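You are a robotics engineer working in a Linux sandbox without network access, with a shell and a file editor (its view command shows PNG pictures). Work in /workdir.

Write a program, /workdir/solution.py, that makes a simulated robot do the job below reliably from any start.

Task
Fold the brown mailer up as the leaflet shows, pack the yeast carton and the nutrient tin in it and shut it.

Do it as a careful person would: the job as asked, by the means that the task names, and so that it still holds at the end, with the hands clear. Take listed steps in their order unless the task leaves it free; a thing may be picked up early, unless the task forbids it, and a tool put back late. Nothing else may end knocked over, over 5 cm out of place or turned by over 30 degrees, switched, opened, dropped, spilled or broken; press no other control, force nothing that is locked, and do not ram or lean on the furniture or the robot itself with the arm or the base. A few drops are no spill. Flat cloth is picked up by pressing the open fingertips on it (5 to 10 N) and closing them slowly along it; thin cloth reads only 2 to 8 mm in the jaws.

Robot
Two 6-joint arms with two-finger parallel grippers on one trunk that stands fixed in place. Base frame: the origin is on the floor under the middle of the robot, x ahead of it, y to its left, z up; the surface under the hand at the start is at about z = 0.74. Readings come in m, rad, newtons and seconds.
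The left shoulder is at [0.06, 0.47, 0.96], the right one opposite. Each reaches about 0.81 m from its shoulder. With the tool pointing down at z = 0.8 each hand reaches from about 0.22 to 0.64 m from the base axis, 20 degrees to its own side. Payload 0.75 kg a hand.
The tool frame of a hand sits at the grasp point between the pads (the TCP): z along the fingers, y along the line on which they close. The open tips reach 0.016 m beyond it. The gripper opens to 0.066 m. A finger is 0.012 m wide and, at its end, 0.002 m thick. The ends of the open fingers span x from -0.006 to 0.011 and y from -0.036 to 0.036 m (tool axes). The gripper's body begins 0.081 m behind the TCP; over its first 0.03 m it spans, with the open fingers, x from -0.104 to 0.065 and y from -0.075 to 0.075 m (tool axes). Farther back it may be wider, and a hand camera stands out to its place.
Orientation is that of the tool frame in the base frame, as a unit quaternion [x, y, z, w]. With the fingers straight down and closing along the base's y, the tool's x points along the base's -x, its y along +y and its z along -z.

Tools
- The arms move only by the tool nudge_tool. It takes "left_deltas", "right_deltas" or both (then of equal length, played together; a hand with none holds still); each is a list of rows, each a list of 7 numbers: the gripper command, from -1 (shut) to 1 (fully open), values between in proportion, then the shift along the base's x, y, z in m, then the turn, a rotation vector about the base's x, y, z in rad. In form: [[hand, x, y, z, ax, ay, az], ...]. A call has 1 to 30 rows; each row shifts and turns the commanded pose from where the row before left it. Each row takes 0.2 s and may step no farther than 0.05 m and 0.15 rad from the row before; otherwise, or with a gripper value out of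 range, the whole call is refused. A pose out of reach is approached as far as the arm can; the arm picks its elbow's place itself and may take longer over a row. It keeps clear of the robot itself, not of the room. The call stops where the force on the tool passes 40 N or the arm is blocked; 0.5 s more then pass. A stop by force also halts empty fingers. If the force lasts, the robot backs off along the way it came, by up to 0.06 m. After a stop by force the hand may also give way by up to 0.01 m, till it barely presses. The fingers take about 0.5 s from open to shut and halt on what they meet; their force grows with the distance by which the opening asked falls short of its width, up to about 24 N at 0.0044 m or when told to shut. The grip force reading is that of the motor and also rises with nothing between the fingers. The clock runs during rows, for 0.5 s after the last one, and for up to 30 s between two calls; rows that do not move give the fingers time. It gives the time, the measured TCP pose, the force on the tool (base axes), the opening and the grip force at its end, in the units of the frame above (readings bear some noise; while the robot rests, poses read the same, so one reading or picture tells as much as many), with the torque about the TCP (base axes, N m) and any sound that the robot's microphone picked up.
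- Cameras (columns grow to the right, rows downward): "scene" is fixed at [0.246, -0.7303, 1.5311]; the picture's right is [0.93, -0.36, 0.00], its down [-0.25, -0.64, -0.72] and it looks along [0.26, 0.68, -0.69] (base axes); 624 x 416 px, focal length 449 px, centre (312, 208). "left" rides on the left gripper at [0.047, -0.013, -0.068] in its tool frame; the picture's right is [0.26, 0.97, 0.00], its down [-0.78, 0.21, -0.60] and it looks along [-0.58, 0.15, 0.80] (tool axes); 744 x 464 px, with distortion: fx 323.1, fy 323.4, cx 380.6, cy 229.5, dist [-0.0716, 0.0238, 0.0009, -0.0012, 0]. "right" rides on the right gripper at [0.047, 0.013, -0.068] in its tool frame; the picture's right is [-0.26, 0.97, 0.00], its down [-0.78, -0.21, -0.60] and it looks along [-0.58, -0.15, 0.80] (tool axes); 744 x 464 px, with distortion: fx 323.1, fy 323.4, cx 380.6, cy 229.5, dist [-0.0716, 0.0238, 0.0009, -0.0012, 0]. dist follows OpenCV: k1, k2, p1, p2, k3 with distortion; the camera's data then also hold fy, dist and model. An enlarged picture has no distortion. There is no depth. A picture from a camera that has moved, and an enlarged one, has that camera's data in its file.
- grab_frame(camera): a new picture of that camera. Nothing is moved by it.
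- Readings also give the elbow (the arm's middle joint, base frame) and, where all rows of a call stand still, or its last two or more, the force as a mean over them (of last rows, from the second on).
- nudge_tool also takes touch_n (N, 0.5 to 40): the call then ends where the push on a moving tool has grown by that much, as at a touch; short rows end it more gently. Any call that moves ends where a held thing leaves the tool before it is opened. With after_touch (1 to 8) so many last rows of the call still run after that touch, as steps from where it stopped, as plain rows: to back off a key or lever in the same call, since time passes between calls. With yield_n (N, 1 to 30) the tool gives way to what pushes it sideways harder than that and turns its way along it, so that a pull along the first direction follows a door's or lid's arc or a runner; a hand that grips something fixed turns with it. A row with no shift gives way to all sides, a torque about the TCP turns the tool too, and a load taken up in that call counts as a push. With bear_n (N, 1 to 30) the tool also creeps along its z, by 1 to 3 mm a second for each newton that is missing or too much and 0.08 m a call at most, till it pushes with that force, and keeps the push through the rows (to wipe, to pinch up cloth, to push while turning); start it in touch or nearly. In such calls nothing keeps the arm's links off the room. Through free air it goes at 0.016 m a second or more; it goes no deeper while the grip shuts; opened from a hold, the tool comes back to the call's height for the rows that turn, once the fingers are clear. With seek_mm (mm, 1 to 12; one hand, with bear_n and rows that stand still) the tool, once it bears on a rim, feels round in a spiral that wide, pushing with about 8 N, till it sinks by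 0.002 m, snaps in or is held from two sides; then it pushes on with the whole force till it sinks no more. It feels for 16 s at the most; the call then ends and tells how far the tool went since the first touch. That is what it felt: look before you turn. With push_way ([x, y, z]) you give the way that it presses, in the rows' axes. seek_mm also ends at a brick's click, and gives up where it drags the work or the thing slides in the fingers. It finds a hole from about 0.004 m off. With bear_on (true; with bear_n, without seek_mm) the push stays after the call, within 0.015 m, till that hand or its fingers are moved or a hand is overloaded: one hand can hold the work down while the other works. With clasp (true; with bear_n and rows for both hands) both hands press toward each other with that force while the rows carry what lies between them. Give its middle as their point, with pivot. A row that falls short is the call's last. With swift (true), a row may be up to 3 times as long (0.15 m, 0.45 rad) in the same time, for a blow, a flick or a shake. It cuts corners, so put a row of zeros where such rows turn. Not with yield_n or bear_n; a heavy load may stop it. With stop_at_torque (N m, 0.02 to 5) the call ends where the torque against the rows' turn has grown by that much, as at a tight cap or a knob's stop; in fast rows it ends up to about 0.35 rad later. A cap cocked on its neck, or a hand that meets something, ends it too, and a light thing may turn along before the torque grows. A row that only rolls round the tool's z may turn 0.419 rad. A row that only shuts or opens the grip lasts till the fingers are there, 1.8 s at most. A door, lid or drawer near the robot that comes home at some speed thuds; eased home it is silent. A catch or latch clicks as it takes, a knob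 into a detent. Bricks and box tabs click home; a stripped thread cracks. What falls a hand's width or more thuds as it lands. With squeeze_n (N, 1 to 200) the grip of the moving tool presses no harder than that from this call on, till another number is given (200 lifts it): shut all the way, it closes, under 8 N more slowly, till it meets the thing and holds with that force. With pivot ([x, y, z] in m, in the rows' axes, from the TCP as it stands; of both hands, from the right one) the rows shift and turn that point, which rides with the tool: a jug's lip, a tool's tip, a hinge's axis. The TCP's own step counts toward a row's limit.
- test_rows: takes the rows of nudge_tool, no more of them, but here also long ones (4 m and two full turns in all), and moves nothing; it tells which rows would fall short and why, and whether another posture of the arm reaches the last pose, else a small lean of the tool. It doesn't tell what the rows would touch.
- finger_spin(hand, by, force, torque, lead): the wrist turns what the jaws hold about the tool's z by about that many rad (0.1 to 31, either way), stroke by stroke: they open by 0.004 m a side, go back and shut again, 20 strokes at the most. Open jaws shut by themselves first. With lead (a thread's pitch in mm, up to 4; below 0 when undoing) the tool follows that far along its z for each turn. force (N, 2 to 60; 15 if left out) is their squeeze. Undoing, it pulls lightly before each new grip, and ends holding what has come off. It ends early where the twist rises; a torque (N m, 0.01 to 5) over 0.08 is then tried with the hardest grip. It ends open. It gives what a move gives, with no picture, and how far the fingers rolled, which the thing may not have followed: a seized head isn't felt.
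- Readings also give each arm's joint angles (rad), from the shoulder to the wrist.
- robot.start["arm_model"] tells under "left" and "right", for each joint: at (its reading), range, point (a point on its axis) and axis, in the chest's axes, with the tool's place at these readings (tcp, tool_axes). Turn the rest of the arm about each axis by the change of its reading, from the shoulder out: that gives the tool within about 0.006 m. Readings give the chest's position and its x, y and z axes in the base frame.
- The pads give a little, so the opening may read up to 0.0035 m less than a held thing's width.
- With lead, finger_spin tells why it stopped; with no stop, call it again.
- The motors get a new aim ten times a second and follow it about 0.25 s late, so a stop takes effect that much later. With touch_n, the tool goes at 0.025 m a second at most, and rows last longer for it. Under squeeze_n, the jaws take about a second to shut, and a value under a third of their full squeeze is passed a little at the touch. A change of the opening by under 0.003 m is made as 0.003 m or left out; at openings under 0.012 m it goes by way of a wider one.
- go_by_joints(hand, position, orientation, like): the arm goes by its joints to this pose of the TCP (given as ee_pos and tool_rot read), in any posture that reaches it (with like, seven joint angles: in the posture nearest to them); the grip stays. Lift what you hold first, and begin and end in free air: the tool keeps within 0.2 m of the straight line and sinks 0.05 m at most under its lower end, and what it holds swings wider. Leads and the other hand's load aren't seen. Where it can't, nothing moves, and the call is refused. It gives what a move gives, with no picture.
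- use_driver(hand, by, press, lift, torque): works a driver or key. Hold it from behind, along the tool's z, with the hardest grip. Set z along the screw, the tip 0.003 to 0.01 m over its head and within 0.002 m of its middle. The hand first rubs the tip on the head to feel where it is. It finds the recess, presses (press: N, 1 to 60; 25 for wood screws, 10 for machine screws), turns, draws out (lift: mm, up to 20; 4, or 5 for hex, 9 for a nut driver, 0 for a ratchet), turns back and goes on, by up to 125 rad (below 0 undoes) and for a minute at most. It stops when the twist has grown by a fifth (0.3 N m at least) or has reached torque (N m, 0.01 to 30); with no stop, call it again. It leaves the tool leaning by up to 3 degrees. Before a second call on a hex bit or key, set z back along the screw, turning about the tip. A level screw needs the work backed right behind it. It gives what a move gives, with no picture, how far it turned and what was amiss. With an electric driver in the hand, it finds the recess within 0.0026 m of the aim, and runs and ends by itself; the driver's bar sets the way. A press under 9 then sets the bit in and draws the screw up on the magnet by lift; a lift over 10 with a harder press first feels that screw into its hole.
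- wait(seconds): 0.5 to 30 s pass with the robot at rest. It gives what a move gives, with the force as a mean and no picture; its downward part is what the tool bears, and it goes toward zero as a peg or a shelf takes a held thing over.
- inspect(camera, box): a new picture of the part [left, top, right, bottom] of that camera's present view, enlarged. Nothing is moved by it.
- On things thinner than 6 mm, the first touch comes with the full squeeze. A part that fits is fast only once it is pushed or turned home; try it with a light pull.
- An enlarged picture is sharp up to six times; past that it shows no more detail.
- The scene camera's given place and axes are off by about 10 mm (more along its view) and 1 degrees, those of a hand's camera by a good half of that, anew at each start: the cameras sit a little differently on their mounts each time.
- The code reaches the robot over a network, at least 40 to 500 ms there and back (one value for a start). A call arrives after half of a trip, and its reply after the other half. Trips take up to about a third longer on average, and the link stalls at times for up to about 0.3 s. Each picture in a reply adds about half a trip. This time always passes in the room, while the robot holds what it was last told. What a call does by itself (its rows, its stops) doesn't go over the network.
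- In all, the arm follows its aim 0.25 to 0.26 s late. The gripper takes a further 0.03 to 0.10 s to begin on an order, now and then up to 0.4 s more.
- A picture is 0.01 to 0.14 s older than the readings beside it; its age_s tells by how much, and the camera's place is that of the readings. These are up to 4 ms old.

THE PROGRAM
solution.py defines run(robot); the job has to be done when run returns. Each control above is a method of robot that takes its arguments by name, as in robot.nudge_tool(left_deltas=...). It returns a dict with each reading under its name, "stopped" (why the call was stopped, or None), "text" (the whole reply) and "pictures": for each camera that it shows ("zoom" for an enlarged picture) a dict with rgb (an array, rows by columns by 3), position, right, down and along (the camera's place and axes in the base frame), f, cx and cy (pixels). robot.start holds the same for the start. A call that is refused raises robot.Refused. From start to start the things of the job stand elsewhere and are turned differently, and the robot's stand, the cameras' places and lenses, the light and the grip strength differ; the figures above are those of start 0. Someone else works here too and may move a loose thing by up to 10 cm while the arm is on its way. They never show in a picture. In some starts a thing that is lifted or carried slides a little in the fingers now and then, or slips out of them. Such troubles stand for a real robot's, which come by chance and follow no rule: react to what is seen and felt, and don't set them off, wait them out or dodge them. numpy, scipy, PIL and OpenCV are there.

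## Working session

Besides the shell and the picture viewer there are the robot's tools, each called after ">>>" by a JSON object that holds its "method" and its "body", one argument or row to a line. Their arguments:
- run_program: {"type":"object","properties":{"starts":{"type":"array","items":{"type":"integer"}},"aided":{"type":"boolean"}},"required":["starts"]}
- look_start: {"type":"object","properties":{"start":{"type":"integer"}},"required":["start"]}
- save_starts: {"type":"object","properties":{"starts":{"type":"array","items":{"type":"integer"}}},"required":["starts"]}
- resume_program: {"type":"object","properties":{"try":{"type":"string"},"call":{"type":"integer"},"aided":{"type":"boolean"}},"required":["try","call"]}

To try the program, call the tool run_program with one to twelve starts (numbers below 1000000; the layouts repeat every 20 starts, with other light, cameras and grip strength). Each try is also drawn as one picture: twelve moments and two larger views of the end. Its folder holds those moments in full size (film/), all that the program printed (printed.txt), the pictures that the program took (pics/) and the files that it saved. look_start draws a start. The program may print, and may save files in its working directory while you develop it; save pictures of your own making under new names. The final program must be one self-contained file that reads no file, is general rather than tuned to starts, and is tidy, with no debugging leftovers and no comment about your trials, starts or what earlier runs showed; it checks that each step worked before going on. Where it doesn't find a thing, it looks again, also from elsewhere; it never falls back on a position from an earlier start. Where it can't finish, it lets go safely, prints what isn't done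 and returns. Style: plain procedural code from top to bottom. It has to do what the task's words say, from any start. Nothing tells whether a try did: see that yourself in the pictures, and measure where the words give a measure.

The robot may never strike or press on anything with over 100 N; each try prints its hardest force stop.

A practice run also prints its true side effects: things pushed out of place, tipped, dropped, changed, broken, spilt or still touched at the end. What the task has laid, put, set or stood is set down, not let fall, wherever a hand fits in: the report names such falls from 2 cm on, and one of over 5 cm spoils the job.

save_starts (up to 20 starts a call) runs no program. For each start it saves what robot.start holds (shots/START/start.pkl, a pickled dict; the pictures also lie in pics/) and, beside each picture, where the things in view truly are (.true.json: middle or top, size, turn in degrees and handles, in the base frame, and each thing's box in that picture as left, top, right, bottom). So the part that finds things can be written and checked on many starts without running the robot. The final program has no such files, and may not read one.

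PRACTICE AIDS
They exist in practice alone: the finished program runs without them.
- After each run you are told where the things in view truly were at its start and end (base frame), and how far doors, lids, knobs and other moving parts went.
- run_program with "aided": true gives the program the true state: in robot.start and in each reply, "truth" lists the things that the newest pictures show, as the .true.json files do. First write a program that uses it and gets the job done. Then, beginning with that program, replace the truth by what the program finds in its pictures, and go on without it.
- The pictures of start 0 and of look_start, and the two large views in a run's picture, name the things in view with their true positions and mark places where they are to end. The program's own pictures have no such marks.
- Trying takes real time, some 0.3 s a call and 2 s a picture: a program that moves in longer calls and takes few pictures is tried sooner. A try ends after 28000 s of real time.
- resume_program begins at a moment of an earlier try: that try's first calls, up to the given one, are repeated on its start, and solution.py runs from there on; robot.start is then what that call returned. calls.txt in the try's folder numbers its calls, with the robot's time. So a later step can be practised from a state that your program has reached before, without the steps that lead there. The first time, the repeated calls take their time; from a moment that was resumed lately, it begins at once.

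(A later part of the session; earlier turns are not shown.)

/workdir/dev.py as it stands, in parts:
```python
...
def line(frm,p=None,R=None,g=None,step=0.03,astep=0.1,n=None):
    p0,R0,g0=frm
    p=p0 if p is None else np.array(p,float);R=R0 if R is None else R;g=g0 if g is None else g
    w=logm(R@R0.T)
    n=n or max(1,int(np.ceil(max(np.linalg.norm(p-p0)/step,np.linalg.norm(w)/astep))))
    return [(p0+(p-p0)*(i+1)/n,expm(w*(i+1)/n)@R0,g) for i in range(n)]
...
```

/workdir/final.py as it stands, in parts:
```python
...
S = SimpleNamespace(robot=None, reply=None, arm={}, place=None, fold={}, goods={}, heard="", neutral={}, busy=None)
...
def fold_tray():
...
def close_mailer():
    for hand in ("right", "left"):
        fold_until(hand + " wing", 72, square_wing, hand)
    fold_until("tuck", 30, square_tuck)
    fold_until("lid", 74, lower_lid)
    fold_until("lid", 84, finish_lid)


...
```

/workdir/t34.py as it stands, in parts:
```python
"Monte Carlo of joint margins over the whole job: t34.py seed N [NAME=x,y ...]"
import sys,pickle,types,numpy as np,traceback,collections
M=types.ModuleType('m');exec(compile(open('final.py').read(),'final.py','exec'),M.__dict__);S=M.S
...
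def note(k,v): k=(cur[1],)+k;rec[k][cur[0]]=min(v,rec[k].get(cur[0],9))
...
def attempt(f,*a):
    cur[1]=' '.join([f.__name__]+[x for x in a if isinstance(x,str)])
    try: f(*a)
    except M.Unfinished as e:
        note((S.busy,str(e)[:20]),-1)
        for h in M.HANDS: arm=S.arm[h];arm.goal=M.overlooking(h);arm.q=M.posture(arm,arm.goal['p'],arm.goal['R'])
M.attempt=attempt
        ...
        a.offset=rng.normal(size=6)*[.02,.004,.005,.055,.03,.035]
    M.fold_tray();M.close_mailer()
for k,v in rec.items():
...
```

```bash
cd /workdir && python3 - <<'E'
s=open('t34.py').read()
s=s.replace("        note((S.busy,str(e)[:20]),-1)\n","        note((S.busy,str(e)[:20]),-1);print(cur[1],np.round(S.place*[1000,1000,57]),[(f.name,f.line[:50]) for f in traceback.extract_tb(e.__traceback__) if f.filename=='final.py' and f.name not in('move','arrive','inverse','joint_path')][-1],np.round(S.arm[S.busy].q,2))\n")
s=s.replace("    M.fold_tray();M.close_mailer()","""    if os.environ.get('END'): S.place=M.MID_PLACE;S.fold.update({n:90 for n in S.fold if n not in('lid','tuck') and 'wing' not in n})
    else: M.fold_tray()
    M.close_mailer()""").replace("import sys,","import os,sys,")
open('t34.py','w').write(s)
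E
END=1 python3 t34.py 1 40; grep -h -B1 "== square_wing right" runs/06[245]*/dbg.txt | grep -c good;  grep -h -A1 "== square_wing right" runs/06[245]*/dbg.txt | grep glance | sed 's/ n[0-9].*e(/ e(/;s/ d(.*@/ @/;s/.*glance//' | tr '\n' ';'
```

```text
square_wing right [350. 112.   2.] ('work', 'return follow({hand: points, OTHER[hand]: braces},') [ 1.21  0.84  0.94 -0.53  1.18  1.37]
square_wing right [370. 109.  -4.] ('work', 'return follow({hand: points, OTHER[hand]: braces},') [ 1.17  0.9   0.83 -0.59  1.28  1.43]
square_wing right [370. 102.  -3.] ('work', 'return follow({hand: points, OTHER[hand]: braces},') [ 1.14  0.85  0.9  -0.6   1.2   1.46]
square_wing right [363. 106.  -3.] ('work', 'return follow({hand: points, OTHER[hand]: braces},') [ 1.2   0.87  0.91 -0.65  1.25  1.41]
square_wing right [370. 106.   4.] ('work', 'return follow({hand: points, OTHER[hand]: braces},') [ 1.18  0.85  0.95 -0.69  1.14  1.28]
square_wing right [357. 107.  -2.] ('work', 'return follow({hand: points, OTHER[hand]: braces},') [ 1.21  0.85  0.93 -0.55  1.25  1.41]
square_wing right [353. 111.   1.] ('work', 'return follow({hand: points, OTHER[hand]: braces},') [ 1.22  0.84  0.94 -0.63  1.17  1.4 ]
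square_wing right right stretch neg 3/40 min -0.04 med 0.35
square_wing right right a pose lies out of t neg 7/40 min -1.00 med -1.00
30
 Lid=7 e(8,4,-0) @(349,93,0); Lid=1 e(-2,-3,-1) @(358,91,2); Lid=2 e(-2,-2,-1) @(360,91,-1); Lid=5 e(-3,6,-0) @(357,84,-3); Lid=1 e(-2,10,1) @(359,84,-3); Lid=5 e(-1,1,1) @(353,90,-3); Lid=6 e(3,5,0) @(352,83,0); Lid=1 e(1,1,-1) @(353,86,2); Lid=1 e(8,3,-0) @(348,87,-1); Lid=8 e(0,-3,-0) @(358,96,0); Lid=4 e(-6,0,0) @(365,87,0); Lid=2 e(-2,-1,-1) @(360,90,0); Lid=4 e(3,-0,-1) @(351,88,1); Lid=4 e(4,-3,-1) @(355,92,4); Lid=2 e(-4,6,1) @(358,82,-3); Lid=4 e(-3,10,1) @(368,84,-1); Lid=3 e(-1,2,0) @(362,87,-2); Lid=5 e(5,-3,-1) @(358,96,3); Lid=1 e(3,4,0) @(354,86,1); Lid=6 e(-3,1,-0) @(361,87,1); Lid=4 e(0,2,0) @(358,88,1); Lid=4 e(-0,4,0) @(360,91,-3); Lid=1 e(-3,1,0) @(358,89,0); Lid=2 e(8,3,-1) @(351,86,0); Lid=4 e(-1,-2,-0) @(358,91,0); Lid=2 e(10,2,-0) @(345,88,0); Lid=0 e(0,-3,1) @(351,94,2); Lid=1 e(2,-6,-1) @(358,96,1); Lid=0 e(4,4,-0) @(352,83,-1); Lid=5 e(1,3,-0) @(359,96,-3);
```

```bash
cd /workdir && ls && cat src/d_prepare.py && cat src/h_job.py
```

```text
__pycache__
ba.py
batch_stub.py
build.py
cal1.py
cal2.py
chk.py
dev.py
ed.py
ends.py
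eq.py
final.py
final_063.py
fitj.py
fitj2.py
fitj3.py
flt.sh
hz.py
kin.py
lg.py
pics
rect.py
runs
sh.sh
shots
sm.sh
solution.py
src
src_bak1
src_bak2
src_bak3
src_bak4
src_bak5
src_bak6
src_bak7
st.py
start0
sv.py
t1.py
t10.py
t11.py
t12.py
t13.py
t14.py
t15.py
t16.py
t17.py
t2.py
t20.py
t21.py
t22.py
t23.py
t24.py
t25.py
t26.py
t27.py
t28.py
t29.py
t3.py
t30.py
t31.py
t32.py
t33.py
t34.py
t4.py
t5.py
t6.py
t7.py
t8.py
t9.py
tools_sheet.py
top.py
v
vis.py


# ---------------------------------------------------------------- keeping track of the mailer

# Places (x, y, turn) of the mailer at which both arms reach what a step needs.
NEAR_PLACE = np.array([0.332, 0.07, 0])
FAR_PLACE = np.array([0.383, 0.125, 0])
LEFT_PLACE = np.array([0.33, 0.15, 0])
MID_PLACE = np.array([0.36, 0.09, 0])

# The left hand's fingertip place (u, v, z), heading and lean for each calibration view; the right hand mirrors them.
SURVEY = (((-0.05, 0.16, 0.13), -45, (0, 0)), ((-0.06, 0.13, 0.07), 0, (-15, -25)),
          ((0.04, 0.19, 0.08), -90, (25, 10)), ((0.12, 0.13, 0.10), -150, (10, -10)),
          ((0.05, 0.13, 0.07), -100, (-15, -25)), ((0.0, 0.2, 0.07), -70, (5, -40)))


def grip_pose(heading, lean=(0, 0)):
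    """An attitude given in the mailer's frame."""
    return box_axes() @ attitude(heading, lean)


def viewing(hand, target, bearing, distance=0.38):
    """The pose from which the hand's camera, looking along bearing, sees the target clear of the fingers."""
    s = SIDE[hand]
    R = turn(UP * np.radians(bearing - 10 * s)) @ attitude(0, (12, 0))
    camera, sight = np.array([(0.047, -0.013 * s, -0.084), (-0.40, 0.11 * s, 0.91)])
    return dict(p=target - R @ (camera + distance * sight), R=R, gap=OPEN, load=NO_LOAD)


def overlooking(hand, bearing=80):
    x, y = np.clip(S.place[:2], (0.33, 0.03), (0.42, 0.2))
    return viewing(hand, np.array([x, y + 0.05 * SIDE[hand], TABLE]), -SIDE[hand] * bearing)


def look_from_both(poses):
    follow({hand: route(hand, pose) for hand, pose in poses.items()}, rest=4)
    return [look(hand) for hand in HANDS]


def man_posts():
    """Bring each arm whose commanded pose has become uncertain to its post above the mailer."""
    for hand in HANDS:
        if S.arm[hand].adrift:
            with suppress(Unfinished):
                move(hand, overlooking(hand))
            with suppress(S.robot.Refused):
                take_post(hand, overlooking(hand))


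def calibrate_arms():
    """Find the flat blank and look at it from many sides."""
    for bearing, shift in ((60, (0, 0)), (85, (0.03, 0.02)), (45, (0.01, -0.03))):
        views = look_from_both({hand: overlooking(hand, bearing) for hand in HANDS}) + [look("scene")]
        middle, close = np.r_[NEAR_PLACE[:2] + shift, TABLE], []
        for (u, v, z), heading, (ahead, aside) in SURVEY:
            close += look_from_both({hand: dict(p=middle + (u, s * v, z), R=attitude(s * heading, (ahead, s * aside)))
                                     for hand, s in SIDE.items()})
        S.place = find_blank(views + close)
        if fit_arms(close):
            return
    raise Unfinished("the flat mailer was not found")


def judge(views, changed, free):
    """The better of two fits: one that starts from the expected folds, one from those that a search finds."""
    place = search_place(views, S.place, S.fold)
    found = search_folds(views, place, S.fold, changed)
    starts = [found] + [S.fold] * any(abs(found[name] - S.fold[name]) > 8 for name in changed)
    loose = dict.fromkeys([*changed, *free], 3)
    fits = [fit_mailer([copy(view) for view in views], place, fold, loose, (0.006, 0.0007, 0.003), (12, 8, 5, 3, 3))
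            for fold in starts]
    return fits[-1] if fits[-1].share > fits[0].share + 0.03 else fits[0]


def examine(*changed):
    """Measure the mailer's place and the folds that may have changed; if the views don't fit, from elsewhere."""
    free = ["front", "back", "lid"] if S.fold["left inner"] < 80 else ["lid"]
    locked = [f"{hand} {name}" for hand in HANDS for name in ("outer", "top") if S.fold[hand + " inner"] > 80]
    changed = [name for name in changed if name not in locked]
    man_posts()
    for bearing in (80, 55, 100):
        views = look_from_both({hand: overlooking(hand, bearing) for hand in HANDS})
        fit = judge(views, changed + free * (bearing != 80), free)
        if fit.count > 60 and fit.share > 0.56:
            S.place, S.fold = fit.place, fit.fold
            return
    raise Unfinished("the mailer does not look as it should")


def check_unmoved(hand, unsure=()):
    """Make sure by this hand's camera that nobody has moved the mailer. Returns the view and the folds that fit it."""
    views = [look(hand)]
    fold = search_folds(views, S.place, S.fold, unsure)
    here, elsewhere = misfit(views, S.place, fold), misfit(views, search_place(views, S.place, fold), fold)
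    if here > 1.5 * elsewhere + 0.035 * len(views[0].rays):
        raise Unfinished("the mailer has been moved")
    return views, fold


def glance(hand, loose):
    """Correct the mailer's place, and the loose folds, by what this hand's camera sees."""
    views, fold = check_unmoved(hand, [name for name in loose if loose[name] > 10])
    fit = fit_mailer(views, S.place, fold, loose, (0.003, 0.0003, 0.002), (16, 10, 6, 4, 3))
    if fit.count > 60 and fit.share > 0.6:
        S.place, S.fold = fit.place, fit.fold


def withdraw():
    """Let go and draw back into free air: first the hand at work, then the one that holds the mailer down."""
    for hand in (S.busy, OTHER[S.busy]):
        opened = dict(S.arm[hand].goal, gap=min(S.reply[hand + "_finger_gap"] + 0.02, OPEN), load=NO_LOAD)
        free = backed(opened, np.clip(TABLE + 0.2 - opened["p"][2], 0.03, 0.07), step=0.015)
        with suppress(Unfinished):
            move(hand, dict(load=NO_LOAD), opened, rest=3)
        for stop in (free, lifted(free, 0.05), overlooking(hand)):
            with suppress(Unfinished):
                move(hand, stop, squeeze_n=200)
    man_posts()


def attempt(step, *arguments):
    try:
        step(*arguments)
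    except Unfinished as trouble:
        print(f"Drawing back, as {trouble}.")
        withdraw()


# ---------------------------------------------------------------- the job

def get_ready():
    """Calibrate the arms on the flat blank, put aside what lies in the way and slide the blank within reach."""
    S.place, S.fold, S.goods = NEAR_PLACE, dict.fromkeys(NAMES[1:], 0.0), {}
    for hand in HANDS:
        set_up_arm(hand)
    for hand in HANDS:
        take_post(hand, overlooking(hand, 60))
    calibrate_arms()
    for name in GOODS:
        clear_away(name)
    bring(NEAR_PLACE)
    calibrate_arms()


def clear_away(name):
    for _ in range(6):
        find_good(name)
        if abs(S.goods[name][1] - 0.1) > 0.335:
            return
        attempt(move_aside, name)
    raise Unfinished(f"the {name} lies in the way")


def fold_until(crease, least, step, *arguments, most=180):
    """Repeat a step until the crease is seen to rest within these folds."""
    side = crease.split()[0]
    watched = [side + " outer", side + " top"] if crease.endswith(("outer", "inner")) else [crease]
    if crease.endswith(("back ear", "inner")):
        watched.append(side + " wing")
    if crease == "lid":
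        watched.append("tuck")
    for _ in range(7):
        if least <= S.fold[crease] <= most:
            return
        attempt(step, *arguments)
        examine(*watched)
    if not least <= S.fold[crease] <= most:
        raise Unfinished(f"the {crease} panel would not stay as it was folded")


def break_back():
    bring(NEAR_PLACE)
    hold("right", 0, 0.01, 90, (0, 25), force=13)
    pry("left", "back", "left wing", (0.2260, 0.105), (-0.944, -0.33), 90, 8, 58)
    let_go("right")


def break_front():
    bring(FAR_PLACE)
    hold("right", -0.04, -0.074, 0, (0, 32), 0)
    lever("left")
    let_go("right")


def raise_front():
    bring(FAR_PLACE)
    hold("right", 0, -0.19, -90, (0, 15))
    sweep("left", "front", "front", (-0.1217, -0.025), 90, 3, 156, (0, -15))
    let_go("right")


def raise_back():
    bring(FAR_PLACE)
    hold("right", 0, -0.19, -90, (0, 15))
    sweep("left", "back", "left wing", (0.2260, 0.105), 90, 1, 150, (18, 10), 0.02)
    let_go("right")


def fold_ear(hand, wall, place):
    s, ear = SIDE[hand], f"{hand} {wall} ear"
    bring(place)
    hold(OTHER[hand], 0, -s * 0.135, s * 90, (0, s * 20), 0.05)
    if wall == "front":
        twist(hand, ear, (-0.0995, s * 0.132), s * 12, -s, 150)
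    else:
        if S.fold[ear] < 40:
            push(hand, ear, (0.081, s * 0.136), grip_pose(-s * 90, (0, -s * 44)), 92, 2)
        lean = np.interp(S.fold["lid"], (1, 9), (26, 33)), 14 if hand == "right" else 0
        push(hand, ear, (0.082, s * 0.136), grip_pose(-s * 90, lean), 150, 1)
    let_go(OTHER[hand])


def lift_side(hand):
    bring(MID_PLACE)
    hold_front(OTHER[hand])
    if tab_edge(hand, {})[1] < 0.01:
        pry_side(hand)
    raise_side(hand)
    unpinch(OTHER[hand])


def set_lid_upright():
    hold_front("left")
    straighten_lid("right")
    unpinch("left")


def lock_side(hand):
    """The first side needs the back wall held: leaning back while the side passes the lid's wing,
    upright while the ridge closes over the ear, and eased off the inner wall's edge while the tabs drop in."""
    bring(MID_PLACE)
    if hand == "left":
        pinch("right", *BACK_GRIP, {"back": 1})
    else:
        hold_front("left")
    for back, stage in ((min(84, 88 - S.fold["lid"] / 2), swing_side), (88, lower_side), (85, seat_side)):
        if hand == "left":
            set_back(back)
        stage(hand)
    unpinch(OTHER[hand])


def fold_tray():
    fold_until("back", 18, break_back)
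    fold_until("front", 11, break_front)
    fold_until("front", 78, raise_front)
    fold_until("back", 66, raise_back)
    for hand, wall, place in (("left", "back", NEAR_PLACE), ("right", "back", LEFT_PLACE),
                              ("right", "front", MID_PLACE), ("left", "front", MID_PLACE)):
        fold_until(f"{hand} {wall} ear", 65, fold_ear, hand, wall, place)
    for hand in HANDS:
        fold_until(hand + " outer", 28, lift_side, hand)
        fold_until(hand + " inner", 80, lock_side, hand)
        fold_until("lid", -90, set_lid_upright, most=5 if hand == "left" else 9)
    bring(MID_PLACE)


def pack(name):
    for _ in range(7):
        find_good(name)
        if lies_in_tray(name):
            return
        attempt(put_in_tray, name)
        examine()
    raise Unfinished(f"the {name} does not lie in the tray")


def square_wing(hand):
    bring(MID_PLACE, 1.6)
    hold_ridge(OTHER[hand])
    fold_wing(hand)
    let_go(OTHER[hand])


def square_tuck():
    bring(MID_PLACE, 1.6)
    hold_ridge("right")
    crease_tuck("left")
    let_go("right")


def lower_lid():
    if S.fold["lid"] < 20:  # a lid that hangs lower is in the way of the hand that drags the tray
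        bring(MID_PLACE, 1.6)
    hold_ridge("right")
    lead_lid("left")
    let_go("right")
    press_lid("left")


def finish_lid():
    arrive("left", lifted(on_lid("left", S.fold["lid"], 0), 0.04), within=0.003)
    check_unmoved("left")
    press_lid("left")


def close_mailer():
    for hand in ("right", "left"):
        fold_until(hand + " wing", 72, square_wing, hand)
    fold_until("tuck", 30, square_tuck)
    fold_until("lid", 74, lower_lid)
    fold_until("lid", 84, finish_lid)


def run(robot):
    S.robot, S.reply = robot, robot.start
    open_steps = ["folding the mailer", *(f"packing the {name}" for name in GOODS), "shutting the lid"]
    try:
        get_ready()
        fold_tray()
        open_steps.pop(0)
        for name in GOODS:
            pack(name)
            open_steps.pop(0)
        close_mailer()
        print("The mailer is folded, packed and shut.")
    except (Unfinished, robot.Refused) as trouble:
        withdraw()
        print(f"Not done: {', '.join(open_steps)} ({trouble}).")
```

```bash
cd /workdir && cat t34.py && cat ed.py && cat build.py
```

```text
"Monte Carlo of joint margins over the whole job: t34.py seed N [NAME=x,y ...]"
import os,sys,pickle,types,numpy as np,traceback,collections
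M=types.ModuleType('m');exec(compile(open('final.py').read(),'final.py','exec'),M.__dict__);S=M.S
rng=np.random.default_rng(int(sys.argv[1]));N=int(sys.argv[2])
for a in sys.argv[3:]:
    k,v=a.split('=');getattr(M,k+'_PLACE')[:2]=eval(v)
start=pickle.load(open('shots/0/start.pkl','rb'))
rec=collections.defaultdict(dict);cur=[0,'']
def note(k,v): k=(cur[1],)+k;rec[k][cur[0]]=min(v,rec[k].get(cur[0],9))
def follow(routes,rest=0,**k):
    S.busy=next(iter(routes));S.heard+='click click'
    for h,pts in routes.items():
        arm=S.arm[h];pts=pts[::-1][::2][::-1]
        for p,q in zip(pts,M.joint_path(arm,pts)):
            m=np.minimum(q-arm.limits[:,0],arm.limits[:,1]-q)
            note((h,'lim%d'%m.argmin()),m.min());note((h,'stretch'),q[2]-0.35);note((h,'wrist'),abs(q[4])-0.08)
            body=np.vstack(M.hand_hulls(p['gap'])[:3])@p['R'].T+p['p'];low=body[body[:,2]<0.85]
            if len(low): note((h,'keepout/10'),10*(low[:,0].min()-0.172))
            arm.q,arm.goal=q,p
M.follow=follow
for n in 'settle glance check_unmoved'.split(): setattr(M,n,lambda *a,**k:0)
M.examine=lambda *a:M.look_from_both({h:M.overlooking(h) for h in M.HANDS})
M.look=lambda c:None;M.true_pose=lambda h:(S.arm[h].goal['p']-(0,0,1e-3),S.arm[h].goal['R'])
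def attempt(f,*a):
    cur[1]=' '.join([f.__name__]+[x for x in a if isinstance(x,str)])
    try: f(*a)
    except M.Unfinished as e:
        note((S.busy,str(e)[:20]),-1);print(cur[1],np.round(S.place*[1000,1000,57]),[(f.name,f.line[:50]) for f in traceback.extract_tb(e.__traceback__) if f.filename=='final.py' and f.name not in('move','arrive','inverse','joint_path')][-1],np.round(S.arm[S.busy].q,2))
        for h in M.HANDS: arm=S.arm[h];arm.goal=M.overlooking(h);arm.q=M.posture(arm,arm.goal['p'],arm.goal['R'])
M.attempt=attempt
def bring(place,slack=1):
    if np.any(np.abs(S.place-place)>slack*np.array([.008,.015,.05])): (M.slide_blank if S.fold["front"] < 60 else M.drag_tray)(place);M.examine()
    S.place=place+slack*rng.uniform(-1,1,3)*[.008,.015,.05]
M.bring=bring
for i in range(N):
    cur[0]=i;S.reply=dict(start);S.fold=dict.fromkeys(M.NAMES[1:],0.0);S.place=M.NEAR_PLACE
    for h in M.HANDS:
        M.set_up_arm(h);a=S.arm[h];a.goal=M.overlooking(h);a.q=M.posture(a,a.goal['p'],a.goal['R']);S.reply[h+'_finger_gap']=0.05
        a.offset=rng.normal(size=6)*[.02,.004,.005,.055,.03,.035]
    if os.environ.get('END'): S.place=M.MID_PLACE;S.fold.update({n:90 for n in S.fold if n not in('lid','tuck') and 'wing' not in n})
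    else: M.fold_tray()
    M.close_mailer()
for k,v in rec.items():
    v=np.array(list(v.values()))
    if v.min()<0.03: print(*k,'neg %d/%d'%((v<0).sum(),N),'min %.2f med %.2f'%(v.min(),np.median(v)))
def sub(p,a,b,n=1):
    s=open(p).read();assert a in s,(p,a);open(p,'w').write(s.replace(a,b) if n==0 else s.replace(a,b,n))
def cut(p,a,b,new):
    s=open(p).read();i=s.index(a);j=s.index(b,i) if b else len(s);open(p,'w').write(s[:i]+new+s[j:])
import glob
A,B,V,P,F,L,G,J=sorted(glob.glob('/workdir/src/*.py'))
"concatenate src/*.py -> final.py without the dev-only parts"
import glob,re,ast,sys
s=''.join(open(f).read() for f in sorted(glob.glob('/workdir/src/*.py')))
open('/workdir/final.py','w').write(s)
t=ast.parse(s)
used={n.id for n in ast.walk(t) if isinstance(n,ast.Name) and isinstance(n.ctx,ast.Load)}
for n in t.body:
    for name in ([n.name] if hasattr(n,'name') else [x.id for x in ast.walk(n) if isinstance(x,ast.Name) and isinstance(x.ctx,ast.Store)] if isinstance(n,ast.Assign) else []):
        if name not in used and name!='run': print('unused',name)
    if isinstance(n,ast.FunctionDef):
        ld={x.id for x in ast.walk(n) if isinstance(x,ast.Name) and isinstance(x.ctx,ast.Load)}
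        for x in ast.walk(n):
            nm=x.arg if isinstance(x,ast.arg) else x.id if isinstance(x,ast.Name) and isinstance(x.ctx,ast.Store) else None
            if nm and nm not in ld and nm!='_': print('unused',n.name,nm)
print(len(s.split('\n')),'lines; longest',max(map(len,s.split('\n'))))
```

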